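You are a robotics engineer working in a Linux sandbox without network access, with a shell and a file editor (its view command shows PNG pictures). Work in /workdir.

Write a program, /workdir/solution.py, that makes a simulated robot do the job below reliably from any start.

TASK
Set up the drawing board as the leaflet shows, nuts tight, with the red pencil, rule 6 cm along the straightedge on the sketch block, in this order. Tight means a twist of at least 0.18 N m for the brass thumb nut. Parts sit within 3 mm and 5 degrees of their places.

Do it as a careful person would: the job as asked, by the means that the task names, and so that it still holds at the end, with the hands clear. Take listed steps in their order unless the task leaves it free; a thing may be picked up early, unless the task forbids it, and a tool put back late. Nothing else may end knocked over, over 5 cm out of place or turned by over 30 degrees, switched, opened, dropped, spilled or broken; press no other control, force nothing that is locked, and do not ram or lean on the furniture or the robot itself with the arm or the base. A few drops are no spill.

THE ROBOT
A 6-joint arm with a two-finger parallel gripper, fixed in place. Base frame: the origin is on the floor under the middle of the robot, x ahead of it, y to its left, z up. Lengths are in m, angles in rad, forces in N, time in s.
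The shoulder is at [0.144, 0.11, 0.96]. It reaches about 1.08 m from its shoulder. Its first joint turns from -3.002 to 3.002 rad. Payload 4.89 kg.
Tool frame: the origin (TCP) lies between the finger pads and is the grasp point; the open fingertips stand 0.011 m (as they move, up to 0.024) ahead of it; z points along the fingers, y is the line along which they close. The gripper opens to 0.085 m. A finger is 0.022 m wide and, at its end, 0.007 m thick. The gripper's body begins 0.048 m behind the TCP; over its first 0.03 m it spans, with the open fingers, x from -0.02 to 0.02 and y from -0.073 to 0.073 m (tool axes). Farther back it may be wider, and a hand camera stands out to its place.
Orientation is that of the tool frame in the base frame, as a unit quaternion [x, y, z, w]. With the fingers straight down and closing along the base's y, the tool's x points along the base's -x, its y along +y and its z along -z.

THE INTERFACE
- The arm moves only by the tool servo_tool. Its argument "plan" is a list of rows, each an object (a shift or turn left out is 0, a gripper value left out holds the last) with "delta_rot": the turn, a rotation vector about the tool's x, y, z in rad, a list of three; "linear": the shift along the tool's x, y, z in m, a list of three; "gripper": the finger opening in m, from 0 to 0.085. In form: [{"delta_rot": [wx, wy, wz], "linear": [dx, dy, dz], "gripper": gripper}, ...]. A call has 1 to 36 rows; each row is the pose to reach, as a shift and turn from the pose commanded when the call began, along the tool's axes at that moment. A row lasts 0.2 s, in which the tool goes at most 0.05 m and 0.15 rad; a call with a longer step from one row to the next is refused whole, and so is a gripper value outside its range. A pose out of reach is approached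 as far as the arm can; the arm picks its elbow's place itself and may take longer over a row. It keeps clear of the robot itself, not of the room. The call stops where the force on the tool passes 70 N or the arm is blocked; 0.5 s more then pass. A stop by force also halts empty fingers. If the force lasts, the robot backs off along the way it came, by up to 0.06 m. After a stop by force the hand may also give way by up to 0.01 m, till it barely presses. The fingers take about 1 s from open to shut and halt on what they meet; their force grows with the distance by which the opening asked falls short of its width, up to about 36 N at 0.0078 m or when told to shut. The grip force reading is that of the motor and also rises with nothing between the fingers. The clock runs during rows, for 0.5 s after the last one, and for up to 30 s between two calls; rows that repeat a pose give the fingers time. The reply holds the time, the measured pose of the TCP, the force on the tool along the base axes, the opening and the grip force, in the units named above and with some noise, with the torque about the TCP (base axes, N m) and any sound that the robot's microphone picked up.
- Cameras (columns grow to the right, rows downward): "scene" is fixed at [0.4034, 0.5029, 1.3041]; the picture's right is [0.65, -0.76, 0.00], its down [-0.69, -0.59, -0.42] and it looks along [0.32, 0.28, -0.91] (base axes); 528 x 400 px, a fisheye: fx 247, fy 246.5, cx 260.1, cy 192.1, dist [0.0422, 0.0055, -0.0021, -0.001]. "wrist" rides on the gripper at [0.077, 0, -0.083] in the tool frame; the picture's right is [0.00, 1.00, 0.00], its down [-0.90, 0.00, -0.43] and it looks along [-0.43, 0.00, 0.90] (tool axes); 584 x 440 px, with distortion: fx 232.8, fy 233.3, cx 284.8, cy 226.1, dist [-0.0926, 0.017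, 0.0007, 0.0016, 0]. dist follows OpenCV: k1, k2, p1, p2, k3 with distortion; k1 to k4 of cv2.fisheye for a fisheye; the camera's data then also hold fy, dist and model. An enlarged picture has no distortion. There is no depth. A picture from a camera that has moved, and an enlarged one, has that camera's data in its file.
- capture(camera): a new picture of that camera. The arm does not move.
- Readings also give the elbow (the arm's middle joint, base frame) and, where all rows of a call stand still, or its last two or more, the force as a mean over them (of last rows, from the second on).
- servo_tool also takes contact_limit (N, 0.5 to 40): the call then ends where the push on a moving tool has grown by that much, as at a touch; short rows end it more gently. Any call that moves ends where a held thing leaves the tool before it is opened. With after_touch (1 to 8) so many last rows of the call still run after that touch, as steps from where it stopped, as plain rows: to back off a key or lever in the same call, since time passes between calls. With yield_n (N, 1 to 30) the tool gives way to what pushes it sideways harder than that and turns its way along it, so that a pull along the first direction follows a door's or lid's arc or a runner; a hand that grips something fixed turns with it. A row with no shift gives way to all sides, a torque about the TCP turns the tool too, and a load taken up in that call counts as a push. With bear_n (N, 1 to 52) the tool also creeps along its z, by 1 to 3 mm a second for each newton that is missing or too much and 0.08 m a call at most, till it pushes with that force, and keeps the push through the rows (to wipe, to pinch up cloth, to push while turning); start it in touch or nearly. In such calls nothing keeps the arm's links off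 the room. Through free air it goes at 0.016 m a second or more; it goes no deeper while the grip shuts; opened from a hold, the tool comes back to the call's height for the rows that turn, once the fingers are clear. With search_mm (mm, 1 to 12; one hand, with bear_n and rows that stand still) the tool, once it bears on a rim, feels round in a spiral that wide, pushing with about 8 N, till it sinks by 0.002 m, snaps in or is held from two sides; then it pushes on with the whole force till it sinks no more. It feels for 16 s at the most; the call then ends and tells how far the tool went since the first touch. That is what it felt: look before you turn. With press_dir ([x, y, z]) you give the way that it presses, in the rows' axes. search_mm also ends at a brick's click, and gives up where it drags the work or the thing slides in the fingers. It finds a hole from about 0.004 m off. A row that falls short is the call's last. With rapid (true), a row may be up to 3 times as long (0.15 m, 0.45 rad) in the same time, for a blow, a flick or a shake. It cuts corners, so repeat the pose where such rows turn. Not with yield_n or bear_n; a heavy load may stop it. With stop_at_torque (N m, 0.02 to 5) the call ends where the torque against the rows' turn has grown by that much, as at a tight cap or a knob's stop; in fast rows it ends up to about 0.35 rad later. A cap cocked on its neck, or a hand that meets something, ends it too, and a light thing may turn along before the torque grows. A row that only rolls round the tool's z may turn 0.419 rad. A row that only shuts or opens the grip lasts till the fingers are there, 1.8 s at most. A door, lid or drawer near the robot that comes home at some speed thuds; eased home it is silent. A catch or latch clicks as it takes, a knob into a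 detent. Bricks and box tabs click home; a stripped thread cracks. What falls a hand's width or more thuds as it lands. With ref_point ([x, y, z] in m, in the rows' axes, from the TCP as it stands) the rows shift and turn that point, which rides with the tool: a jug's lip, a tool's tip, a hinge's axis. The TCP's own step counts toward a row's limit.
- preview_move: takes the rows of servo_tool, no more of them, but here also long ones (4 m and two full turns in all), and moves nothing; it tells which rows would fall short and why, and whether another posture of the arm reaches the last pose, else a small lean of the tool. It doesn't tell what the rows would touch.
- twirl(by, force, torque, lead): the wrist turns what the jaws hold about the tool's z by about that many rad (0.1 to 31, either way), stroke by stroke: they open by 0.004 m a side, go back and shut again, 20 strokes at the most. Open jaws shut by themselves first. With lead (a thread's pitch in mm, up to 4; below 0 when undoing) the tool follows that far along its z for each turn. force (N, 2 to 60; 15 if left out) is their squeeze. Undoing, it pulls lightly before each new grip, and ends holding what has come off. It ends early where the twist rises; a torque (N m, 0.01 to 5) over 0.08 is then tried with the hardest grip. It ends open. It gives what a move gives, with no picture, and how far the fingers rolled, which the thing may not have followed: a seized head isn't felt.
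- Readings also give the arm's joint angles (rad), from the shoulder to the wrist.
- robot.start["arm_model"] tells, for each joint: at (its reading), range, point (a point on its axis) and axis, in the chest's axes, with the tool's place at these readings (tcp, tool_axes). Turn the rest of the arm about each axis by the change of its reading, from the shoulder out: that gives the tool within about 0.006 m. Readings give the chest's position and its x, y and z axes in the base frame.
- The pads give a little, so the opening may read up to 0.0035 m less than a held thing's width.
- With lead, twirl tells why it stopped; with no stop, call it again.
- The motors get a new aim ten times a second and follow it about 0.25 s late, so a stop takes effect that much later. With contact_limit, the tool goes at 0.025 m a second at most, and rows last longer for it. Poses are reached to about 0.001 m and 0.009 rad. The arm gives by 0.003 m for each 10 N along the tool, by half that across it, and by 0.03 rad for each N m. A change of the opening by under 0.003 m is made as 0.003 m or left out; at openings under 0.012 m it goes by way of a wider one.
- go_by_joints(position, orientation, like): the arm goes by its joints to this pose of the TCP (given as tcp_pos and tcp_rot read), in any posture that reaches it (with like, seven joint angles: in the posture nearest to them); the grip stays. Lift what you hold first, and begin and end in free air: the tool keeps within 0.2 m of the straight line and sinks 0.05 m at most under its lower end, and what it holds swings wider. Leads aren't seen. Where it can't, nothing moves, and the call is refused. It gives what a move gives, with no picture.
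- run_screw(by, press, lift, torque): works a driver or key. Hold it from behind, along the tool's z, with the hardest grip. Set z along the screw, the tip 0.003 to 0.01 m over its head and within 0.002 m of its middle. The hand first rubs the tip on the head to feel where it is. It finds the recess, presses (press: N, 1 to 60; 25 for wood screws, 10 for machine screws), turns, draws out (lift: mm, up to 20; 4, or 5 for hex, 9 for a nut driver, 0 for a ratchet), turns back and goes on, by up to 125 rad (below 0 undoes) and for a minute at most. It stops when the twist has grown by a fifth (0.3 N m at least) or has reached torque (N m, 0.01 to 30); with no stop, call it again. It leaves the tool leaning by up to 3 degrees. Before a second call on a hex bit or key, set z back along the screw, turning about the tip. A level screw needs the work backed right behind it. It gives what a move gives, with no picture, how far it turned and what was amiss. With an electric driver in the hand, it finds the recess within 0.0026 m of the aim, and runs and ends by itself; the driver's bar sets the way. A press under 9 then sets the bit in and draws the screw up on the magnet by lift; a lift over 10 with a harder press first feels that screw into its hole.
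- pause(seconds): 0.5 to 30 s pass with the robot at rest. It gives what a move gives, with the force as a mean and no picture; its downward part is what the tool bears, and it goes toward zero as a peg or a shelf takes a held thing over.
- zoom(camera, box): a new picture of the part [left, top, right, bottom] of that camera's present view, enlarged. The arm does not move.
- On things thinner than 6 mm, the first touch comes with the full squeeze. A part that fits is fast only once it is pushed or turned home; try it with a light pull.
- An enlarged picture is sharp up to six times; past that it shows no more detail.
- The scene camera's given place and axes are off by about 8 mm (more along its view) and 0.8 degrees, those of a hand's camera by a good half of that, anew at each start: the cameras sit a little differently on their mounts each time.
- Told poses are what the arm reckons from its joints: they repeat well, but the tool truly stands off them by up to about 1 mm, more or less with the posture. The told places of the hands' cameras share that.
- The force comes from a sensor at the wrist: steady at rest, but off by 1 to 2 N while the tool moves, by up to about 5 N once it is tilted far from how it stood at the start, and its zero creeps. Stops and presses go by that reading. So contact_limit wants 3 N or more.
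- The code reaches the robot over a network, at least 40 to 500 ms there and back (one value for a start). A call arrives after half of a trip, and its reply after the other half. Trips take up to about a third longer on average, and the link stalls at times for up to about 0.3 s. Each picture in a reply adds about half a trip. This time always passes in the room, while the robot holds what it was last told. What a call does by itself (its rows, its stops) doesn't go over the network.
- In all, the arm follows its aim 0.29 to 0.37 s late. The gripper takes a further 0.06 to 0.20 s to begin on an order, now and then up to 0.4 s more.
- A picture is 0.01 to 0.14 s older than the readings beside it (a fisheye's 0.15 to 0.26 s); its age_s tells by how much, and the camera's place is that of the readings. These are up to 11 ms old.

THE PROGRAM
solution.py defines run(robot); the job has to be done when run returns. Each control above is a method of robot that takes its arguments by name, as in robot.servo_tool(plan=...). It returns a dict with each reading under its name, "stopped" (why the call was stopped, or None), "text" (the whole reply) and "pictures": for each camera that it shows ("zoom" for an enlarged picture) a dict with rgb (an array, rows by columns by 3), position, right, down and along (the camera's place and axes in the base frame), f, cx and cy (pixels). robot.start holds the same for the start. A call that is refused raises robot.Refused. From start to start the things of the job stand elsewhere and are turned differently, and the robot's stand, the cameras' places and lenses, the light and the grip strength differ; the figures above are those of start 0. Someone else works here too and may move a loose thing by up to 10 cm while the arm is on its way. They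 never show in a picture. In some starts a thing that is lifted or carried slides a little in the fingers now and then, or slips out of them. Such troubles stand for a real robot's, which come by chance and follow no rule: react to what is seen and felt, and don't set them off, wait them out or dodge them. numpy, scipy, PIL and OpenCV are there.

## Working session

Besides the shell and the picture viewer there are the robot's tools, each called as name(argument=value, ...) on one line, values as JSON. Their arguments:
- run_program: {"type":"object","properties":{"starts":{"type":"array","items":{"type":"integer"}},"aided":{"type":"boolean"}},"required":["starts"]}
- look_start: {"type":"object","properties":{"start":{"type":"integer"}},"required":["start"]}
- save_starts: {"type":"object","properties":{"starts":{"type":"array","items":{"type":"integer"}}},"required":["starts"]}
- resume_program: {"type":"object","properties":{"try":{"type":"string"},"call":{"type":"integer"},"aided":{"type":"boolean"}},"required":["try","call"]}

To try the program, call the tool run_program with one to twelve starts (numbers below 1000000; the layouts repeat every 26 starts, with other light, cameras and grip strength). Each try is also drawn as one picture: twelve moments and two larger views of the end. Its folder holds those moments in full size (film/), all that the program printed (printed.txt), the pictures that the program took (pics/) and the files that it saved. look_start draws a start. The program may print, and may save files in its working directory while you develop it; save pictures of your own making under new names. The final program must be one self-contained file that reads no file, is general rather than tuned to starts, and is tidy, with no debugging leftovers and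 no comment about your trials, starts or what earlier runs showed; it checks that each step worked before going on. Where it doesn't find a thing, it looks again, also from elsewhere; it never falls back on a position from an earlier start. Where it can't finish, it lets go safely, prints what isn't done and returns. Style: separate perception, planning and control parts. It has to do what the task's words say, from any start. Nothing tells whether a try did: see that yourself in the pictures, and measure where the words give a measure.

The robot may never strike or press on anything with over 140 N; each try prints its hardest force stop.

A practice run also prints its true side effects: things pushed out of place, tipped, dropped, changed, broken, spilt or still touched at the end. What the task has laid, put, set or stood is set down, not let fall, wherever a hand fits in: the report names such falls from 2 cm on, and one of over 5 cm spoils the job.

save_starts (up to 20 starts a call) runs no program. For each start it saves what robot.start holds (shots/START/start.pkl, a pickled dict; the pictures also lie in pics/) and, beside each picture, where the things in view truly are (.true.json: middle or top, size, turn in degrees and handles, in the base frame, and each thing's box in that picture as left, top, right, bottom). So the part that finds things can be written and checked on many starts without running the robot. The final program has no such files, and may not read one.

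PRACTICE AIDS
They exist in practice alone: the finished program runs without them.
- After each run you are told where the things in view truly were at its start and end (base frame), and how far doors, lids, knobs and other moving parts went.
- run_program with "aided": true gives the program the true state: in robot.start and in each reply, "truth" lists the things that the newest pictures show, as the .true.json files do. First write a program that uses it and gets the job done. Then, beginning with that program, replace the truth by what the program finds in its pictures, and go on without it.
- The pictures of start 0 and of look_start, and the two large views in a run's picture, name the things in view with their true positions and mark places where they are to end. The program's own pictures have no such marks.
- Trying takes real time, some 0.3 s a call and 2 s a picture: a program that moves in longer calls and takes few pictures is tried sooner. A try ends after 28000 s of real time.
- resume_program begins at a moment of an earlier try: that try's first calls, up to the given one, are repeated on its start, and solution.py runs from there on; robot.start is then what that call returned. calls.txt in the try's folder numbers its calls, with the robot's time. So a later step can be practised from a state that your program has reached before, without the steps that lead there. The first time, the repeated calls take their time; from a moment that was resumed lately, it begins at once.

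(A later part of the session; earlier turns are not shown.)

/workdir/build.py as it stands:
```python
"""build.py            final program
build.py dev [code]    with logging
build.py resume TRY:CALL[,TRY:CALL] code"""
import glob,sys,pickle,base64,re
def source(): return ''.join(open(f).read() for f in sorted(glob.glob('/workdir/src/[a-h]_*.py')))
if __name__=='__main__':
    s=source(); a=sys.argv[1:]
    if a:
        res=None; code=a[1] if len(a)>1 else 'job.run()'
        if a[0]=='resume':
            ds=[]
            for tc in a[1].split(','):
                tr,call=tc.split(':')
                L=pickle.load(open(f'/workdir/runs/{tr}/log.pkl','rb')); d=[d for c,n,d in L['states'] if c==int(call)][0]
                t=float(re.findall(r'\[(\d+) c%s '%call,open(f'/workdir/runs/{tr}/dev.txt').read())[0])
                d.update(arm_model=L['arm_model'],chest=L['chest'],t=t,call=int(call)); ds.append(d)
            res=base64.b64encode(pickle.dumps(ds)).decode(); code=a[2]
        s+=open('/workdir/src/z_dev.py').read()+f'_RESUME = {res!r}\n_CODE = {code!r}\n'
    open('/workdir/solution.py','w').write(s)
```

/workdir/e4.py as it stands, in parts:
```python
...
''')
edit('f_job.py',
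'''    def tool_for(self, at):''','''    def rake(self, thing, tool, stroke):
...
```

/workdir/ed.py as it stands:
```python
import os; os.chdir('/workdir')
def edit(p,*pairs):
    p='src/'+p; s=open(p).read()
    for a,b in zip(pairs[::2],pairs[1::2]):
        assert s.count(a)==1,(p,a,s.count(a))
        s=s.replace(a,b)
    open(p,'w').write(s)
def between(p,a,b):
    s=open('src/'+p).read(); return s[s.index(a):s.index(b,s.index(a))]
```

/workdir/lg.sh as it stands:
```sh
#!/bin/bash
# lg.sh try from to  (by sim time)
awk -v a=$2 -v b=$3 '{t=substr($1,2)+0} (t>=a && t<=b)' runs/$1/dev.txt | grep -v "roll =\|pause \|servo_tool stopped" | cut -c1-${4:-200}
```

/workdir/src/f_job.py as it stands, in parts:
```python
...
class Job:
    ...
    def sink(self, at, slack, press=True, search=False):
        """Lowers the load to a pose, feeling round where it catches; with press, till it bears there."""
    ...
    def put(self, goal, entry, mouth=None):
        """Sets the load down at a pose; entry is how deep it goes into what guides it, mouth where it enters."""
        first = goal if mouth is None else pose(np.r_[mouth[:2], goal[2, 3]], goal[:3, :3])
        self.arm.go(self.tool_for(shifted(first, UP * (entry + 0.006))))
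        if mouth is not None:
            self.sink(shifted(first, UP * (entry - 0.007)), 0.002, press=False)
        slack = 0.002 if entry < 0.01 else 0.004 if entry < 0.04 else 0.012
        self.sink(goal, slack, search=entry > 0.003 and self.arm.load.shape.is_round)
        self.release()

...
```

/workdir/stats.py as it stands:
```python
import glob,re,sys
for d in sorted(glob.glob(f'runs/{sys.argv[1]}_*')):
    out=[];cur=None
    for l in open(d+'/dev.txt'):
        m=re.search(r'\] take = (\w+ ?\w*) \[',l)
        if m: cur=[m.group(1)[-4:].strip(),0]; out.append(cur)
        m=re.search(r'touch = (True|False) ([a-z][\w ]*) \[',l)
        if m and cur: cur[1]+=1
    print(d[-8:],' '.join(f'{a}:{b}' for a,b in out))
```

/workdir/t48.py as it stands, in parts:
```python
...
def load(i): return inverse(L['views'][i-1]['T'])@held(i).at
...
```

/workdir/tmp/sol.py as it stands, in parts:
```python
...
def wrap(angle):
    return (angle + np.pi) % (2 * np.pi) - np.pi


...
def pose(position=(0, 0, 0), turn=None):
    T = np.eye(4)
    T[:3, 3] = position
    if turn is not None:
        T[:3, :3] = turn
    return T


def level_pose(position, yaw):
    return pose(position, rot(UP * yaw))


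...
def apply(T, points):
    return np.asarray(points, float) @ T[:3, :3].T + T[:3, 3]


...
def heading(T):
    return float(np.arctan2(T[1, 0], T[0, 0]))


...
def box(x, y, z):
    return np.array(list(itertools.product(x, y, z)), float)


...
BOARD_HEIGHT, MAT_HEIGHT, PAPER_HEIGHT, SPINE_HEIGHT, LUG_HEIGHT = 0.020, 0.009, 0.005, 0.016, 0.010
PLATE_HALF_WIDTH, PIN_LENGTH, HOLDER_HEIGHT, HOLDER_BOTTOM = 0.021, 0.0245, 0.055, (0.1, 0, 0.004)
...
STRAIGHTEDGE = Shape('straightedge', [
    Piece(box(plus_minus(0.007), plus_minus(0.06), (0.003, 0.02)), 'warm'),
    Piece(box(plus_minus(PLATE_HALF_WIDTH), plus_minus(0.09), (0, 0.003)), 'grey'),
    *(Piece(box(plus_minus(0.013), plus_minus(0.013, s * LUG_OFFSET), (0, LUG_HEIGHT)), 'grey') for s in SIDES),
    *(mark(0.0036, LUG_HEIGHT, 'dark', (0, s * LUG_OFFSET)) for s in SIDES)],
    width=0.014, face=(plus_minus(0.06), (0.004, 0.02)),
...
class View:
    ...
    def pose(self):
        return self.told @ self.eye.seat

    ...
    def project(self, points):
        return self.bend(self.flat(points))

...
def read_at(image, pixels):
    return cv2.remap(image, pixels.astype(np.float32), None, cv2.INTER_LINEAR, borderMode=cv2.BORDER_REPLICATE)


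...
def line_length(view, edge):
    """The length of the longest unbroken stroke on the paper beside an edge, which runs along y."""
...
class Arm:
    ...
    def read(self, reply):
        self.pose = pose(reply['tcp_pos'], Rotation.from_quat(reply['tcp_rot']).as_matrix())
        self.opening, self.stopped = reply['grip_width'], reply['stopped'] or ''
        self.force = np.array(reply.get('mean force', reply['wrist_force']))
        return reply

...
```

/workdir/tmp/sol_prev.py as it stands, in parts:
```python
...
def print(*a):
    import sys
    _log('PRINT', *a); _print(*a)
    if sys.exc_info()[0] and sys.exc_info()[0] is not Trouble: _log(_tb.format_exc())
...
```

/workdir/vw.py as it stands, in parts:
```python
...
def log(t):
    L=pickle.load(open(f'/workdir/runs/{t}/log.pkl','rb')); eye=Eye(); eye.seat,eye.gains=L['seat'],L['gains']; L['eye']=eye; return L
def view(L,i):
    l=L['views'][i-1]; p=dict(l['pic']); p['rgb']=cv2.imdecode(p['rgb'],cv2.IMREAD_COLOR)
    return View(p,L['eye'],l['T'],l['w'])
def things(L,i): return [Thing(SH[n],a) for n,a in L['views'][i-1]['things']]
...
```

View /workdir/tmp/v.png

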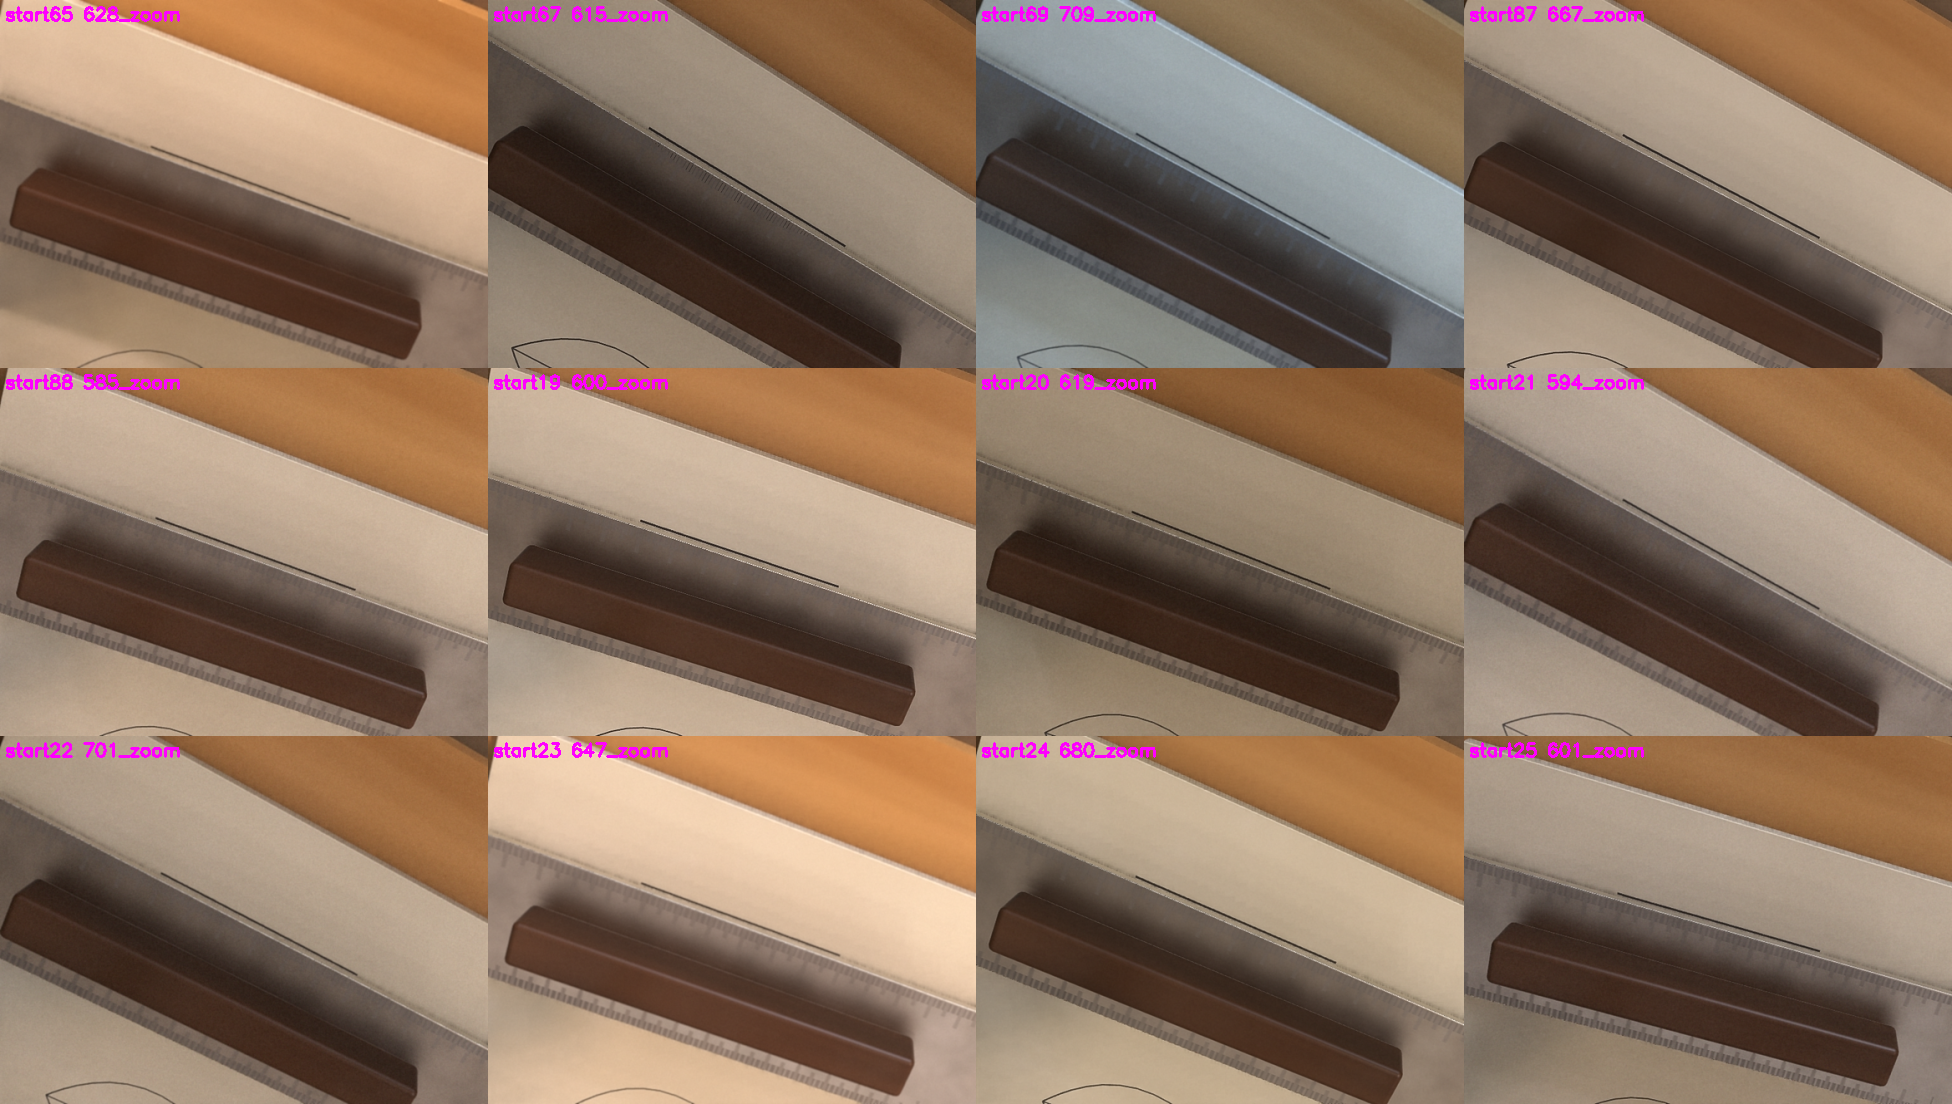

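```bash
cd /workdir && mkdir -p keep && cp solution.py keep/solution_032.py && cp -r src keep/src_032 && python3 - <<'EOF'
from ed import edit
edit('f_job.py','''        slack = 0.002 if entry < 0.01 else 0.004 if entry < 0.04 else 0.012
        self.sink(goal, slack, search=entry > 0.003 and self.arm.load.shape.is_round)
''','''        guided = entry > 0.003
        slack = 0.012 if entry > 0.04 else 0.004 if entry > 0.01 else 0.002 if guided else 0.006
        self.sink(goal, slack, search=guided and self.arm.load.shape.is_round)
''')
EOF
python3 build.py dev
```

```text
(no output)
```

run_program(starts=[45,46,47,48,49,50,51,52,91,92,93,94], aided=false)

```text
start 45: the program ran to its end; ended at 1137 s after 546 calls; force stops 0; side effects: none; picture: runs/033_start45/film.png
truly, at the start (base frame, m): sketch block middle [0.725, 0.511, 0.747], turned 103.0 degrees; steel straightedge middle [0.922, 0.24, 0.757], turned -90.0 degrees; brass peg middle [0.856, 0.081, 0.761], turned -6.0 degrees; brass peg middle [0.749, 0.051, 0.761], turned 148.0 degrees; brass thumb nut middle [0.973, -0.064, 0.737], turned 168.0 degrees; brass thumb nut middle [0.936, 0.059, 0.746], turned 166.0 degrees; red pencil middle [0.878, 0.02, 0.815], turned -90.0 degrees
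truly, at the end (base frame, m): sketch block middle [0.776, 0.24, 0.767], turned -90.0 degrees; steel straightedge middle [0.744, 0.241, 0.774], turned -91.0 degrees; brass peg middle [0.745, 0.344, 0.772], turned 39.0 degrees; brass peg middle [0.743, 0.138, 0.772], turned 147.0 degrees; brass thumb nut middle [0.848, 0.184, 0.782], turned 160.0 degrees; brass thumb nut middle [0.849, 0.294, 0.782], turned 80.0 degrees; red pencil middle [0.881, 0.019, 0.815], turned -105.0 degrees; beech drawing board middle [0.763, 0.24, 0.762], turned -91.0 degrees; ruling kit board middle [0.8, 0.27, 0.762], turned -90.0 degrees; drawing board leaflet middle [1.078, 0.27, 0.863], turned -90.0 degrees
The line measures 6.2 cm.
The board is set up and the line is ruled.

start 46: the program ran to its end; ended at 1306 s after 711 calls; force stops 0; side effects: none; picture: runs/033_start46/film.png
truly, at the start (base frame, m): sketch block middle [0.781, 0.479, 0.747], turned -92.0 degrees; steel straightedge middle [0.822, 0.24, 0.757], turned -90.0 degrees; brass peg middle [0.756, 0.09, 0.761], turned 111.0 degrees; brass peg middle [0.669, -0.039, 0.764], turned -54.0 degrees; brass thumb nut middle [0.638, 0.078, 0.746], turned 144.0 degrees; brass thumb nut middle [0.543, 0.026, 0.746], turned -164.0 degrees; red pencil middle [0.778, 0.02, 0.815], turned -90.0 degrees; beech drawing board middle [0.665, 0.24, 0.762], turned -90.0 degrees; ruling kit board middle [0.7, 0.27, 0.762], turned -90.0 degrees
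truly, at the end (base frame, m): sketch block middle [0.678, 0.24, 0.767], turned -90.0 degrees; steel straightedge middle [0.647, 0.24, 0.774], turned -90.0 degrees; brass peg middle [0.647, 0.343, 0.772], turned 77.0 degrees; brass peg middle [0.646, 0.137, 0.772], turned 45.0 degrees; brass thumb nut middle [0.751, 0.295, 0.782], turned -178.0 degrees; brass thumb nut middle [0.751, 0.185, 0.782], turned 169.0 degrees; red pencil middle [0.779, 0.021, 0.815], turned -104.0 degrees; beech drawing board middle [0.666, 0.24, 0.762], turned -90.0 degrees; ruling kit board middle [0.7, 0.27, 0.762], turned -90.0 degrees; drawing board leaflet middle [0.978, 0.27, 0.863], turned -90.0 degrees
Mishap: the sketch block does not go home.
Mishap: the straightedge left the fingers.
The line measures 6.2 cm.
The board is set up and the line is ruled.

start 47: the program ran to its end; ended at 1084 s after 550 calls; force stops 0; side effects: none; picture: runs/033_start47/film.png
truly, at the start (base frame, m): sketch block middle [0.544, 0.594, 0.747], turned 95.0 degrees; steel straightedge middle [0.722, 0.29, 0.757], turned -90.0 degrees; brass peg middle [0.494, -0.021, 0.752], turned -10.0 degrees; brass peg middle [0.598, -0.021, 0.752], turned -101.0 degrees; brass thumb nut middle [0.753, 0.035, 0.746], turned 51.0 degrees; brass thumb nut middle [0.441, 0.097, 0.746], turned -152.0 degrees; red pencil middle [0.678, 0.07, 0.815], turned -90.0 degrees
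truly, at the end (base frame, m): sketch block middle [0.578, 0.29, 0.767], turned -90.0 degrees; steel straightedge middle [0.546, 0.291, 0.774], turned -90.0 degrees; brass peg middle [0.546, 0.188, 0.772], turned -13.0 degrees; brass peg middle [0.546, 0.394, 0.772], turned -74.0 degrees; brass thumb nut middle [0.65, 0.235, 0.782], turned 33.0 degrees; brass thumb nut middle [0.65, 0.345, 0.782], turned -159.0 degrees; red pencil middle [0.682, 0.068, 0.815], turned -90.0 degrees; beech drawing board middle [0.565, 0.29, 0.762], turned -90.0 degrees; ruling kit board middle [0.6, 0.32, 0.762], turned -90.0 degrees; drawing board leaflet middle [0.878, 0.32, 0.863], turned -90.0 degrees
The line measures 6.1 cm.
The board is set up and the line is ruled.

start 48: the program ran to its end; ended at 972 s after 558 calls; force stops 0; side effects: none; picture: runs/033_start48/film.png
truly, at the start (base frame, m): sketch block middle [0.769, 0.626, 0.747], turned 64.0 degrees; steel straightedge middle [0.896, 0.117, 0.749], turned -90.0 degrees; brass peg middle [0.794, 0.193, 0.761], turned -70.0 degrees; brass peg middle [0.615, 0.154, 0.761], turned 114.0 degrees; brass thumb nut middle [0.625, 0.058, 0.746], turned 7.0 degrees; brass thumb nut middle [0.686, 0.109, 0.746], turned -15.0 degrees; red pencil middle [0.828, 0.12, 0.815], turned -90.0 degrees; beech drawing board middle [0.715, 0.34, 0.762], turned -90.0 degrees; ruling kit board middle [0.75, 0.37, 0.762], turned -90.0 degrees
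truly, at the end (base frame, m): sketch block middle [0.728, 0.339, 0.767], turned -90.0 degrees; steel straightedge middle [0.696, 0.34, 0.774], turned -90.0 degrees; brass peg middle [0.697, 0.443, 0.772], turned -44.0 degrees; brass peg middle [0.696, 0.237, 0.772], turned 129.0 degrees; brass thumb nut middle [0.8, 0.284, 0.782], turned -11.0 degrees; brass thumb nut middle [0.8, 0.394, 0.782], turned -32.0 degrees; red pencil middle [0.832, 0.118, 0.815], turned -90.0 degrees; beech drawing board middle [0.715, 0.339, 0.762], turned -90.0 degrees; ruling kit board middle [0.75, 0.37, 0.762], turned -90.0 degrees; drawing board leaflet middle [1.035, 0.361, 0.863], turned -90.0 degrees
The line measures 6.2 cm.
The board is set up and the line is ruled.

start 49: the program ran to its end; ended at 1012 s after 546 calls; force stops 0; side effects: none; picture: runs/033_start49/film.png
truly, at the start (base frame, m): sketch block middle [0.76, 0.534, 0.747], turned -13.0 degrees; steel straightedge middle [0.872, 0.24, 0.757], turned -90.0 degrees; brass peg middle [0.838, 0.079, 0.761], turned 86.0 degrees; brass peg middle [0.769, 0.094, 0.761], turned 95.0 degrees; brass thumb nut middle [0.883, -0.001, 0.746], turned -152.0 degrees; brass thumb nut middle [0.7, -0.051, 0.746], turned 40.0 degrees; red pencil middle [0.828, 0.02, 0.815], turned -90.0 degrees
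truly, at the end (base frame, m): sketch block middle [0.727, 0.24, 0.767], turned -90.0 degrees; steel straightedge middle [0.696, 0.241, 0.774], turned -90.0 degrees; brass peg middle [0.696, 0.137, 0.772], turned 55.0 degrees; brass peg middle [0.696, 0.343, 0.772], turned 107.0 degrees; brass thumb nut middle [0.8, 0.295, 0.782], turned 62.0 degrees; brass thumb nut middle [0.8, 0.185, 0.782], turned 3.0 degrees; red pencil middle [0.831, 0.02, 0.815], turned -105.0 degrees; beech drawing board middle [0.715, 0.24, 0.762], turned -90.0 degrees; ruling kit board middle [0.75, 0.27, 0.762], turned -90.0 degrees; drawing board leaflet middle [1.029, 0.298, 0.863], turned -92.0 degrees
The line measures 6.1 cm.
The board is set up and the line is ruled.

start 50: the program ran to its end; ended at 1137 s after 610 calls; force stops 0; side effects: none; picture: runs/033_start50/film.png
truly, at the start (base frame, m): sketch block middle [0.693, 0.512, 0.747], turned 97.0 degrees; steel straightedge middle [0.772, 0.24, 0.757], turned -90.0 degrees; brass peg middle [0.53, 0.091, 0.761], turned -133.0 degrees; brass peg middle [0.804, 0.02, 0.761], turned -148.0 degrees; brass thumb nut middle [0.755, 0.066, 0.746], turned -124.0 degrees; brass thumb nut middle [0.667, 0.036, 0.746], turned -153.0 degrees; red pencil middle [0.728, 0.02, 0.815], turned -90.0 degrees
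truly, at the end (base frame, m): sketch block middle [0.628, 0.24, 0.767], turned -90.0 degrees; steel straightedge middle [0.597, 0.24, 0.774], turned -90.0 degrees; brass peg middle [0.596, 0.343, 0.772], turned -29.0 degrees; brass peg middle [0.597, 0.137, 0.772], turned -85.0 degrees; brass thumb nut middle [0.7, 0.296, 0.782], turned -32.0 degrees; brass thumb nut middle [0.701, 0.186, 0.782], turned 163.0 degrees; red pencil middle [0.731, 0.019, 0.815], turned -105.0 degrees; beech drawing board middle [0.616, 0.24, 0.762], turned -90.0 degrees; ruling kit board middle [0.65, 0.27, 0.762], turned -90.0 degrees; drawing board leaflet middle [0.931, 0.31, 0.863], turned -91.0 degrees
Mishap: the peg left the fingers.
The line measures 6.1 cm.
The board is set up and the line is ruled.

start 51: the program ran to its end; ended at 1066 s after 558 calls; force stops 0; side effects: none; picture: runs/033_start51/film.png
truly, at the start (base frame, m): sketch block middle [0.701, 0.462, 0.747], turned -176.0 degrees; steel straightedge middle [0.872, 0.262, 0.757], turned -94.0 degrees; brass peg middle [0.8, 0.339, 0.761], turned -149.0 degrees; brass peg middle [0.607, -0.073, 0.761], turned 99.0 degrees; brass thumb nut middle [0.695, -0.107, 0.746], turned 124.0 degrees; brass thumb nut middle [0.772, -0.102, 0.746], turned 112.0 degrees; red pencil middle [0.828, -0.03, 0.815], turned -90.0 degrees
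truly, at the end (base frame, m): sketch block middle [0.726, 0.191, 0.767], turned -90.0 degrees; steel straightedge middle [0.695, 0.191, 0.774], turned -90.0 degrees; brass peg middle [0.695, 0.294, 0.772], turned -134.0 degrees; brass peg middle [0.696, 0.088, 0.772], turned 100.0 degrees; brass thumb nut middle [0.799, 0.136, 0.782], turned 98.0 degrees; brass thumb nut middle [0.799, 0.246, 0.782], turned 101.0 degrees; red pencil middle [0.829, -0.03, 0.815], turned -105.0 degrees; beech drawing board middle [0.714, 0.191, 0.762], turned -90.0 degrees; ruling kit board middle [0.75, 0.22, 0.762], turned -90.0 degrees; drawing board leaflet middle [1.023, 0.239, 0.863], turned -90.0 degrees
The line measures 6.2 cm.
The board is set up and the line is ruled.

start 52: the program ran to its end; ended at 1006 s after 552 calls; force stops 0; side effects: none; picture: runs/033_start52/film.png
truly, at the start (base frame, m): sketch block middle [0.687, 0.658, 0.747], turned -117.0 degrees; steel straightedge middle [0.772, 0.39, 0.757], turned -90.0 degrees; brass peg middle [0.814, 0.16, 0.752], turned 96.0 degrees; brass peg middle [0.529, 0.113, 0.761], turned 155.0 degrees; brass thumb nut middle [0.675, 0.116, 0.746], turned -171.0 degrees; red pencil middle [0.728, 0.17, 0.815], turned -90.0 degrees; beech drawing board middle [0.615, 0.39, 0.762], turned -90.0 degrees
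truly, at the end (base frame, m): sketch block middle [0.628, 0.39, 0.767], turned -90.0 degrees; steel straightedge middle [0.596, 0.391, 0.774], turned -90.0 degrees; brass peg middle [0.596, 0.288, 0.772], turned 78.0 degrees; brass peg middle [0.597, 0.494, 0.772], turned -174.0 degrees; brass thumb nut middle [0.7, 0.335, 0.782], turned -82.0 degrees; brass thumb nut middle [0.7, 0.445, 0.782], turned -166.0 degrees; red pencil middle [0.732, 0.169, 0.815], turned -90.0 degrees; beech drawing board middle [0.615, 0.39, 0.762], turned -90.0 degrees; ruling kit board middle [0.65, 0.42, 0.762], turned -90.0 degrees; drawing board leaflet middle [0.928, 0.42, 0.863], turned -90.0 degrees
The line measures 6.2 cm.
The board is set up and the line is ruled.

start 91: the program ran to its end; ended at 1170 s after 552 calls; force stops 0; side effects: none; picture: runs/033_start91/film.png
truly, at the start (base frame, m): sketch block middle [0.73, 0.495, 0.747], turned -90.0 degrees; steel straightedge middle [0.872, 0.24, 0.757], turned -90.0 degrees; brass peg middle [0.624, 0.085, 0.761], turned 106.0 degrees; brass peg middle [0.924, -0.007, 0.752], turned 70.0 degrees; brass thumb nut middle [0.686, -0.045, 0.746], turned -121.0 degrees; brass thumb nut middle [0.788, 0.055, 0.746], turned -42.0 degrees; red pencil middle [0.828, 0.02, 0.815], turned -90.0 degrees; beech drawing board middle [0.715, 0.24, 0.762], turned -90.0 degrees; ruling kit board middle [0.75, 0.27, 0.762], turned -90.0 degrees
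truly, at the end (base frame, m): sketch block middle [0.728, 0.24, 0.767], turned -90.0 degrees; steel straightedge middle [0.697, 0.241, 0.774], turned -90.0 degrees; brass peg middle [0.697, 0.344, 0.772], turned 120.0 degrees; brass peg middle [0.696, 0.138, 0.772], turned 54.0 degrees; brass thumb nut middle [0.8, 0.185, 0.782], turned -145.0 degrees; brass thumb nut middle [0.801, 0.295, 0.782], turned -52.0 degrees; red pencil middle [0.832, 0.019, 0.815], turned -105.0 degrees; beech drawing board middle [0.716, 0.24, 0.762], turned -90.0 degrees; ruling kit board middle [0.75, 0.27, 0.762], turned -90.0 degrees; drawing board leaflet middle [1.028, 0.27, 0.863], turned -90.0 degrees
The line measures 6.2 cm.
The board is set up and the line is ruled.

start 92: the program ran to its end; ended at 1075 s after 548 calls; force stops 0; side effects: none; picture: runs/033_start92/film.png
truly, at the start (base frame, m): sketch block middle [0.719, 0.641, 0.747], turned -7.0 degrees; steel straightedge middle [0.872, 0.34, 0.757], turned -90.0 degrees; brass peg middle [0.689, 0.115, 0.761], turned 159.0 degrees; brass peg middle [0.78, 0.089, 0.761], turned 113.0 degrees; brass thumb nut middle [0.89, 0.112, 0.746], turned 171.0 degrees; brass thumb nut middle [0.9, 0.065, 0.746], turned -37.0 degrees; red pencil middle [0.828, 0.12, 0.815], turned -90.0 degrees; beech drawing board middle [0.715, 0.34, 0.762], turned -90.0 degrees
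truly, at the end (base frame, m): sketch block middle [0.728, 0.342, 0.767], turned -90.0 degrees; steel straightedge middle [0.697, 0.341, 0.774], turned -90.0 degrees; brass peg middle [0.696, 0.444, 0.772], turned -170.0 degrees; brass peg middle [0.697, 0.238, 0.772], turned 141.0 degrees; brass thumb nut middle [0.8, 0.395, 0.782], turned -139.0 degrees; brass thumb nut middle [0.8, 0.285, 0.782], turned -54.0 degrees; red pencil middle [0.832, 0.12, 0.815], turned -90.0 degrees; beech drawing board middle [0.715, 0.34, 0.762], turned -90.0 degrees; ruling kit board middle [0.75, 0.37, 0.762], turned -90.0 degrees; drawing board leaflet middle [1.028, 0.37, 0.863], turned -90.0 degrees
The line measures 6.2 cm.
The board is set up and the line is ruled.

start 93: the program ran to its end; ended at 1242 s after 550 calls; force stops 0; side effects: none; picture: runs/033_start93/film.png
truly, at the start (base frame, m): sketch block middle [0.65, 0.625, 0.747], turned -109.0 degrees; steel straightedge middle [0.779, 0.226, 0.755], turned -87.0 degrees; brass peg middle [0.776, 0.086, 0.761], turned -149.0 degrees; brass peg middle [0.561, 0.097, 0.761], turned -72.0 degrees; brass thumb nut middle [0.692, 0.026, 0.737], turned 59.0 degrees; brass thumb nut middle [0.504, 0.029, 0.739], turned 174.0 degrees; red pencil middle [0.728, 0.12, 0.815], turned -90.0 degrees
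truly, at the end (base frame, m): sketch block middle [0.628, 0.341, 0.767], turned -90.0 degrees; steel straightedge middle [0.596, 0.34, 0.774], turned -90.0 degrees; brass peg middle [0.597, 0.237, 0.772], turned -148.0 degrees; brass peg middle [0.595, 0.443, 0.772], turned -37.0 degrees; brass thumb nut middle [0.7, 0.396, 0.782], turned -38.0 degrees; brass thumb nut middle [0.7, 0.286, 0.782], turned -101.0 degrees; red pencil middle [0.732, 0.118, 0.815], turned -90.0 degrees; beech drawing board middle [0.615, 0.34, 0.762], turned -90.0 degrees; ruling kit board middle [0.65, 0.37, 0.762], turned -90.0 degrees; drawing board leaflet middle [0.933, 0.436, 0.863], turned -91.0 degrees
The line measures 6.2 cm.
The board is set up and the line is ruled.

start 94: the program ran to its end; ended at 1021 s after 550 calls; force stops 0; side effects: none; picture: runs/033_start94/film.png
truly, at the start (base frame, m): sketch block middle [0.539, 0.533, 0.747], turned 178.0 degrees; steel straightedge middle [0.772, 0.29, 0.757], turned -90.0 degrees; brass peg middle [0.48, -0.017, 0.752], turned 113.0 degrees; brass peg middle [0.512, 0.134, 0.761], turned 32.0 degrees; brass thumb nut middle [0.692, 0.121, 0.746], turned 132.0 degrees; brass thumb nut middle [0.492, 0.037, 0.746], turned 104.0 degrees; red pencil middle [0.728, 0.07, 0.815], turned -90.0 degrees
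truly, at the end (base frame, m): sketch block middle [0.627, 0.29, 0.767], turned -90.0 degrees; steel straightedge middle [0.596, 0.291, 0.774], turned -90.0 degrees; brass peg middle [0.595, 0.188, 0.772], turned 112.0 degrees; brass peg middle [0.595, 0.394, 0.772], turned 62.0 degrees; brass thumb nut middle [0.7, 0.346, 0.782], turned -148.0 degrees; brass thumb nut middle [0.7, 0.236, 0.782], turned 93.0 degrees; red pencil middle [0.732, 0.068, 0.815], turned -90.0 degrees; beech drawing board middle [0.615, 0.29, 0.762], turned -90.0 degrees; ruling kit board middle [0.65, 0.32, 0.762], turned -90.0 degrees; drawing board leaflet middle [0.928, 0.327, 0.863], turned -91.0 degrees
The line measures 6.1 cm.
The board is set up and the line is ruled.
```

```bash
cd /workdir && ./lg.sh 033_start46 100 400 150 | head -70; python3 stats.py 033 | cut -c1-220
```

```text
[101 c56 p27] touch = False [0.8521 0.4177 0.776 ]
[104 c58 p27] take = sketch block [209.5 236.9 -20.3] lean 0.0 yaw -2.0 s0.81 w 0.024 load [-59.961   -0.      36.3469]
[114 c61 p28] regard s0.5 shift [-2.6023  0.0628  7.8671] turn [0.  3.1 0. ]
[114 c62 p29] track_board = True [0.6451 0.239  0.76  ] yaw 0.21 s0.93
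[121 c65 p29] touch = True sketch block [105.4   0.6  22.3] lean 0.2 yaw 0.1
[121 c66 p30] regard s0.53 shift [-0.0746  0.1614 -0.126 ] turn [ 0.   0.2 -0. ]
[125 c69 p30] touch = True sketch block [105.6   0.6  22.2] lean 0.2 yaw 0.1
[125 c70 p31] regard s0.53 shift [-0.1152  0.0615 -0.2575] turn [ 0. -0. -0.]
[130 c73 p31] touch = True sketch block [104.7   0.6  22.6] lean 0.2 yaw -0.3
[130 c74 p32] regard s0.54 shift [ 0.0208 -0.155   0.0831] turn [ 0.  0. -0.]
[135 c77 p32] touch = True sketch block [103.3   0.5  22.5] lean 0.2 yaw 0.2
[135 c78 p33] regard s0.52 shift [-0.0048  0.0296  0.4579] turn [ 0.  -0.1 -0. ]
[140 c81 p33] touch = True sketch block [105.   -0.8  22.1] lean 0.0 yaw 0.2
[140 c82 p34] regard s0.53 shift [ 0.1474 -0.0222 -0.4051] turn [ 0.  0. -0.]
[146 c86 p34] touch = True sketch block [106.   -1.   22.8] lean 0.4 yaw -0.2
[146 c87 p35] regard s0.56 shift [ 0.1018  0.1645 -0.2451] turn [ 0.  -0.1 -0. ]
[154 c92 p35] touch = True sketch block [105.7   3.1  22.8] lean 0.2 yaw -0.2
[154 c93 p36] regard s0.56 shift [-0.0047 -0.2714  0.4012] turn [ 0.   0.1 -0. ]
[161 c98 p36] touch = True sketch block [104.4   1.8  22.3] lean 0.2 yaw 0.3
[161 c99 p37] regard s0.53 shift [ 0.1106  0.1938 -0.3637] turn [ 0.  -0.3 -0. ]
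[166 c102 p37] touch = True sketch block [102.6   1.   22.5] lean 0.2 yaw 0.3
[166 c103 p38] regard s0.55 shift [-0.0168 -0.0372 -0.1249] turn [ 0. -0. -0.]
[171 c106 p38] touch = True sketch block [103.5  -0.4  22.5] lean 0.5 yaw -0.3
[171 c107 p39] regard s0.56 shift [ 0.1188 -0.1582 -0.4961] turn [ 0.  -0.1 -0. ]
[178 c112 p39] touch = True sketch block [104.6  -1.8  22.8] lean 0.2 yaw -0.2
[178 c113 p40] regard s0.57 shift [ 0.0189 -0.0598  0.1092] turn [ 0.   0.1 -0. ]
[183 c116 p40] touch = True sketch block [105.9  -1.9  23. ] lean 0.1 yaw -0.1
[183 c117 p41] regard s0.57 shift [0.0929 0.2785 0.1616] turn [ 0. -0. -0.]
[188 c120 p41] touch = True sketch block [107.4  -0.9  22.7] lean 0.0 yaw -0.1
[188 c121 p42] regard s0.6 shift [-0.0836 -0.0585 -0.4963] turn [ 0. -0. -0.]
[192 c124 p42] touch = True sketch block [107.    1.   23.3] lean 0.3 yaw -0.0
[192 c125 p43] regard s0.57 shift [0.1728 0.1106 0.2591] turn [ 0.  -0.1 -0. ]
[194 c126 p43] PRINT Mishap: the sketch block does not go home.
[194 c126 p43] recover > 
[196 c127 p43] touch = False sketch block [106.5   0.4  56.4] lean 0.3 yaw -0.0
[196 c127 p43] park > sketch block [166.6 240.1 -20.2] lean 0.0 yaw -0.0
[206 c130 p44] regard s0.61 shift [-0.3565 -0.1827 -0.2359] turn [ 0.   0.1 -0. ]
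[212 c133 p44] touch = True sketch block [166.6 240.3 -23.7] lean 0.4 yaw -0.1
[215 c135 p44] touch = False [0.8114 0.4142 0.8066]
[220 c138 p44] touch = False [0.8121 0.4105 0.8771]
[222 c139 p44] fit_part > 
[238 c148 p48] survey = sketch block [167.6 236.6 -20.2] lean 0.8 yaw -0.2
[250 c157 p54] examine = sketch block [167.4 236.  -20.2] lean 0.0 yaw -0.2 s0.87
[250 c157 p54] take > slope 0>0 open 0.038 yaw -90>-90 grasp [ 0.      0.     31.3262]
[268 c165 p55] touch = False [0.8117 0.4764 0.7715]
[271 c167 p55] take = sketch block [167.9 236.  -20.3] lean 0.0 yaw -0.2 s0.96 w 0.024 load [-0.7447 -0.     32.0413]
[280 c170 p56] regard s0.97 shift [-0.0226  0.4803  0.1126] turn [-0.   0.1 -0. ]
[280 c171 p57] track_board = True [0.6456 0.2393 0.76  ] yaw 0.17 s0.94
[295 c176 p57] touch = True sketch block [105.7   0.1  -0.5] lean 0.2 yaw 0.0
[298 c178 p57] touch = False [0.7509 0.2406 0.8216]
[300 c179 p57] fit_part = False
[300 c179 p57] fit_part > 
[317 c189 p63] track_board = True [0.6456 0.2396 0.76  ] yaw 0.10 s0.69
[317 c189 p63] examine = sketch block [106.    0.4  -0.2] lean 0.0 yaw -0.0 s0.80
[317 c189 p63] fit_part = True
[317 c189 p63] screw_on > 
[317 c189 p63] fit_part > 
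[332 c197 p67] survey = red pencil [ 134.8 -215.3  -15.4] lean 2.9 yaw 2.4; peg [ 110.  -149.   -19.7] lean 1.5 yaw -0.9; thumb nut [  -5.9 -163.   -1
[343 c206 p73] examine = thumb nut [  -7.5 -162.3  -20.2] lean 0.0 yaw 1.5 s0.77
[343 c206 p73] take > slope 0>0 open 0.040 yaw -45>15 grasp [ 0.      0.     24.7018]
[358 c213 p74] touch = False [0.6388 0.0784 0.7646]
[361 c215 p74] take = thumb nut [  -7.7 -161.6  -20.3] lean 0.0 yaw -0.1 s0.92 w 0.0255 load [ 0.1397  0.     24.8439]
[370 c218 p75] regard s0.94 shift [-0.0859  0.1599 -0.0194] turn [ 0.  -0.7 -0. ]
[370 c219 p76] track_board = True [0.6455 0.2398 0.76  ] yaw 0.22 s0.85
[376 c222 p76] touch = True thumb nut [104.9  55.1  21.7] lean 0.0 yaw 59.8
[380 c224 p76] touch = False [0.7514 0.2947 0.8369]
[382 c225 p76] fit_part = False
[382 c225 p76] screw_on = False
[382 c225 p76] screw_on > 
[382 c225 p76] fit_part > 
_start45 lock:1 nut:1 nut:1 edge:1 peg:2 peg:2 ncil:2
_start46 lock:16 lock:1 nut:1 nut:1 edge:0 edge:1 peg:2 peg:4 ncil:2
_start47 lock:1 nut:1 nut:1 edge:1 peg:2 peg:2 ncil:2
_start48 lock:1 nut:1 nut:1 edge:1 peg:2 peg:2 ncil:2
_start49 lock:1 nut:1 nut:1 edge:1 peg:2 peg:2 ncil:2
_start50 lock:1 nut:1 nut:1 edge:1 peg:0 peg:2 peg:2 ncil:2
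_start51 lock:1 nut:1 nut:1 edge:1 peg:2 peg:2 ncil:2
_start52 lock:1 nut:1 nut:1 edge:1 peg:2 peg:2 ncil:2
_start91 lock:1 nut:1 nut:1 edge:1 peg:2 peg:2 ncil:2
_start92 lock:1 nut:1 nut:1 edge:1 peg:2 peg:2 ncil:2
_start93 lock:1 nut:1 nut:1 edge:1 peg:2 peg:2 ncil:2
_start94 lock:1 nut:1 nut:1 edge:1 peg:2 peg:2 ncil:2
```

```bash
cd /workdir && for r in runs/02[238]* runs/03[123]*; do grep -h "Mishap\|While\|Stopped" $r/printed.txt 2>/dev/null | sed "s|^|$r |" ; done | cut -c6-150 | awk '{s=$1; $1=""; a[$0]=a[$0]" "s; n[$0]++} END{for(k in a) print n[k], k, "::", a[k]}' | sort -rn | cut -c1-330
```

```text
27  Mishap: forced drop. ::  023_start53 023_start53 023_start53 023_start53 023_start54 023_start54 023_start54 023_start54 023_start55 023_start55 023_start55 023_start55 023_start56 023_start57 023_start57 023_start57 023_start57 023_start58 023_start58 023_start59 023_start59 023_start59 023_start59 023_start60 023_start60 0
7  Mishap: the thumb nut left the fingers. ::  023_start55 023_start57 028_start79 031_start70 031_start90 032_start69 032_start87
7  Mishap: the peg left the fingers. ::  023_start55 023_start55 023_start57 028_start79 031_start80 031_start90 033_start50
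6  Mishap: no peg is to be seen. ::  023_start58 023_start58 023_start58 031_start80 031_start80 031_start80
5  Mishap: the sketch block left the fingers. ::  028_start44 031_start70 032_start22 032_start23 032_start69
5  Mishap: the red pencil does not go home. ::  023_start59 023_start59 023_start59 023_start59 028_start39
4  While clearing up: the red pencil does not go home. ::  023_start59 023_start59 023_start59 023_start59
3  Mishap: the straightedge left the fingers. ::  022_start26 032_start69 033_start46
3  Mishap: the kit board is not to be seen. ::  031_start82 031_start82 031_start82
3  Mishap: the hand does not get at the thumb nut. ::  023_start56 023_start56 023_start56
2  While clearing up: there is no room for the straightedge. ::  032_start22 032_start22
2  Mishap: the sketch block does not go home. ::  031_start81 033_start46
2  Mishap: the red pencil left the fingers. ::  023_start59 028_start79
2  Mishap: the red pencil is not where it was. ::  023_start59 023_start59
1  While clearing up: there is no room for the red pencil. ::  023_start59
1  While clearing up: the sketch block does not go home. ::  031_start81
1  While clearing up: a move fell short (out of reach). ::  023_start59
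1  Stopped: the kit board is not to be seen. Not done: looking over the kit; the sketch block on the studs; the first thumb nut tight; t ::  031_start82
1  Stopped: the hand does not get at the thumb nut. Not done: the second thumb nut tight; the straightedge over the ringed holes; the fi ::  023_start56
1  Stopped: no peg is to be seen. Not done: the second peg through its lug; the ruled line; the pencil back in its holder; the hand clea ::  031_start80
1  Stopped: no peg is to be seen. Not done: the second peg through its lug; the ruled line; the pencil back in its holder. ::  023_start58
1  Mishap: the straightedge does not go home. ::  032_start22
1  Mishap: the red pencil is not to be seen. ::  023_start59
1  Mishap: the fingers met something on the way to the thumb nut. ::  028_start40
1  Mishap: a move fell short (out of reach). ::  023_start59
```

```bash
cd /workdir && cat > t51.py <<'EOF'
import glob,re,numpy as np,collections
def parse(s): return [(n.strip(),np.array(p.split(),float)) for n,p in re.findall(r'([a-z ]+) \[([^\]]*)\]',s)]
lay=collections.defaultdict(list)
for d in sorted(glob.glob('runs/01[578]*')+glob.glob('runs/02[28]*')+glob.glob('runs/03[13]*')):
    t=open(d+'/dev.txt').read(); s=re.findall(r'survey = (.*)',t)
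    if not s: continue
    first=parse(s[0]); n=int(d.split('start')[1]); lay[n%26].append((d[5:],first))
    cut=t.find('Mishap'); seen=[]
    for m in re.finditer(r'\[(\d+) c\d+ p\d+\] take = (.*?) lean',t if cut<0 else t[:cut]):
        (name,p),=parse(m.group(2)); dist=min([np.linalg.norm((p-q)[:2]) for k,q in first if k==name] or [-1])
        if dist>15 and name not in seen: print(d[5:],m.group(1),name,'taken',dist.round(),'mm from first survey')
        seen.append(name)
for k,v in sorted(lay.items()):
    for (a,A),(b,B) in zip(v,v[1:]):
        for name,p in B:
            dist=min([np.linalg.norm((p-q)[:2]) for n,q in A if n==name] or [-1])
            if dist>20: print('layout',k,a,b,name,round(dist))
EOF
python3 t51.py
```

```text
layout 0 018_start26 022_start26 peg 292
layout 4 015_start4 018_start30 thumb nut 264
```

```bash
cd /workdir && python3 build.py && python3 - <<'EOF'
import ast,re,collections
s=open('solution.py').read(); t=ast.parse(s)
uses=collections.Counter()
for n in ast.walk(t):
    if isinstance(n,ast.Name) and isinstance(n.ctx,ast.Load): uses[n.id]+=1
    if isinstance(n,ast.Attribute) and isinstance(n.ctx,ast.Load): uses[n.attr]+=1
for n in ast.walk(t):
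    if isinstance(n,(ast.FunctionDef,ast.ClassDef)) and not uses[n.name] and not n.name.startswith('__'): print('unused def',n.name)
    if isinstance(n,ast.Name) and isinstance(n.ctx,ast.Store) and not uses[n.id] and n.id!='_': print('unused name',n.id,n.lineno)
    if isinstance(n,ast.Attribute) and isinstance(n.ctx,ast.Store) and not uses[n.attr]: print('unused attr',n.attr,n.lineno)
    if isinstance(n,ast.FunctionDef):
        loc={m.id for m in ast.walk(n) if isinstance(m,ast.Name) and isinstance(m.ctx,ast.Load)}
        for a in n.args.args:
            if a.arg not in loc and a.arg!='self': print('unused arg',n.name,a.arg)
        for m in ast.walk(n):
            if isinstance(m,ast.Name) and isinstance(m.ctx,ast.Store) and m.id not in loc and m.id!='_': print('unused local',n.name,m.id)
print([l for l in s.splitlines() if l.strip().startswith('#') and '====' not in l])
print(re.findall(r'open\(|pickle|truth|imwrite|time\.sleep',s))
EOF
grep -n "print(" solution.py
```

```text
['# Geometry', '# Shapes of the kit and of the hand', '# Perception', '# Planning', '# Control', '# The job', "# A part's pose on the board, how far above that it meets what guides it, and how far off it may lie.", '# Pairs of torque and squeeze: where the pads slip on a nut, they squeeze harder and ask less, yet more than tight.', '    # ---- Finding things ----', '    # ---- Taking and putting ----', '    # ---- The steps ----']
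[]
1687:                print(f'While clearing up: {mishap}.')
1697:                print(f'Mishap: {mishap}.')
1835:            print(f'The line measures {drawn * 100:.1f} cm.')
1883:                print(f'Stopped: {impasse}. Not done: {"; ".join(name for name, *_ in steps[k:])}.')
1885:        print('The board is set up and the line is ruled.')
```

```bash
cd /workdir && cat t24.py; cat > t52.py <<'EOF'
from vw import *
import glob,re
for d in sorted(glob.glob('runs/031*')+glob.glob('runs/033*')):
    t=open(d+'/dev.txt').read(); m=re.findall(r'p(\d+)\] PRINT The line measures',t)
    if not m: continue
    L=log(d[5:]); i=int(m[-1]); v=view(L,i); th=things(L,i); B=th[0].at; r=[x for x in th if x.shape is STRAIGHTEDGE][0]
    yaw=heading(B)+wrap(2*(heading(r.at)-heading(B)))/2
    edge=level_pose(np.r_[r.at[:2,3],B[2,3]+PAPER_HEIGHT],yaw)@pose((-PLATE_HALF_WIDTH,0,0))
    al,ac=np.arange(-0.05,0.05,0.0001),np.arange(-0.005,-0.0002,0.00005)
    sp=apply(edge,box(ac,al,[0])).reshape(len(ac),len(al),3)
    im=read_at(v.rgb[...,1].astype(np.float32),v.project(sp)); im/=np.median(im[:15],axis=0)
    dark=1-im/np.median(im[:,np.abs(al)>0.04],axis=1,keepdims=True)
    prof=np.median(dark[:,np.abs(al)<0.025],axis=1); k=prof.argmax(); w=(prof>prof[k]/2).sum()*0.05
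    run=dark[max(0,k-14):k+14].max(0); on=np.flatnonzero(run>np.median(run[np.abs(al)<0.025])/2); on=on[np.abs(al[on])<0.037]
    print(d[5:],f'prog {line_length(v,edge)*1000:.1f} half-max {(al[on[-1]]-al[on[0]])*1000:.1f} from {al[on[0]]*1000:.1f} to {al[on[-1]]*1000:.1f} width {w:.2f} off edge {ac[k]*1000:.2f} peak {prof[k]:.2f}')
EOF
python3 t52.py
```

```text
from vw import *
import glob,re
ims=[]
for d in sorted(glob.glob(f'runs/{sys.argv[1]}*')):
    ls=[l for l in open(d+'/dev.txt') if 'line measures' in l and ' 0.0 cm' not in l]
    if not ls: continue
    L=log(d[5:])
    for l in ls[-int(sys.argv[2]) if len(sys.argv)>2 else -1:]:
        i=int(re.search(r' p(\d+)\]',l).group(1)); v=view(L,i); T=things(L,i); r=[t for t in T if t.shape is STRAIGHTEDGE][0]; B=T[0].at
        yaw=heading(B)+wrap(2*(heading(r.at)-heading(B)))/2; e=level_pose(np.r_[r.at[:2,3],B[2,3]+PAPER_HEIGHT],yaw)@pose((-PLATE_HALF_WIDTH,0,0))
        a,c=np.arange(-0.045,0.045,0.0001),np.arange(-0.006,0.003,0.0001)
        im=read_at(v.rgb,v.project(apply(e,box(c,a,[0])).reshape(len(c),len(a),3))).copy(); im[60,::6]=(255,0,0)
        cv2.putText(im,d[14:]+' '+l.split()[-2],(2,16),0,0.5,(255,0,255),1); ims.append(np.pad(im,((0,4),(0,4),(0,0))))
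grid(ims,2)
031_start66 prog 62.2 half-max 62.2 from -32.3 to 29.9 width 0.60 off edge -1.80 peak 0.75
031_start68 prog 61.5 half-max 61.4 from -31.4 to 30.0 width 0.60 off edge -1.45 peak 0.79
031_start70 prog 61.0 half-max 61.0 from -31.4 to 29.6 width 0.55 off edge -1.55 peak 0.66
031_start81 prog 61.2 half-max 61.1 from -32.6 to 28.5 width 0.60 off edge -1.65 peak 0.74
031_start83 prog 61.8 half-max 61.4 from -31.7 to 29.7 width 0.60 off edge -2.20 peak 0.57
031_start84 prog 61.8 half-max 61.7 from -33.1 to 28.6 width 0.60 off edge -1.85 peak 0.59
031_start85 prog 61.2 half-max 61.1 from -31.0 to 30.1 width 0.60 off edge -2.00 peak 0.65
031_start86 prog 61.2 half-max 60.9 from -31.9 to 29.0 width 0.75 off edge -2.10 peak 0.57
031_start89 prog 62.8 half-max 62.7 from -32.4 to 30.3 width 0.60 off edge -1.20 peak 0.67
031_start90 prog 61.8 half-max 61.6 from -32.3 to 29.3 width 0.60 off edge -1.30 peak 0.74
033_start45 prog 62.0 half-max 61.7 from -31.3 to 30.4 width 0.65 off edge -1.55 peak 0.51
033_start46 prog 62.0 half-max 61.9 from -32.6 to 29.3 width 0.60 off edge -2.45 peak 0.75
033_start47 prog 60.8 half-max 60.9 from -31.2 to 29.7 width 0.60 off edge -1.85 peak 0.72
033_start48 prog 61.8 half-max 61.7 from -32.1 to 29.6 width 0.55 off edge -1.80 peak 0.70
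033_start49 prog 61.2 half-max 61.0 from -31.8 to 29.2 width 0.70 off edge -1.65 peak 0.48
033_start50 prog 61.2 half-max 61.0 from -31.7 to 29.3 width 0.60 off edge -1.20 peak 0.60
033_start51 prog 61.5 half-max 61.4 from -31.6 to 29.8 width 0.60 off edge -1.70 peak 0.71
033_start52 prog 61.8 half-max 61.5 from -32.2 to 29.3 width 0.60 off edge -1.55 peak 0.70
033_start91 prog 62.0 half-max 61.9 from -31.3 to 30.6 width 0.65 off edge -1.65 peak 0.50
033_start92 prog 61.8 half-max 61.6 from -31.6 to 30.0 width 0.60 off edge -1.20 peak 0.65
033_start93 prog 62.5 half-max 62.2 from -32.7 to 29.5 width 0.55 off edge -2.20 peak 0.69
033_start94 prog 61.2 half-max 61.0 from -32.1 to 28.9 width 0.55 off edge -1.55 peak 0.69
```

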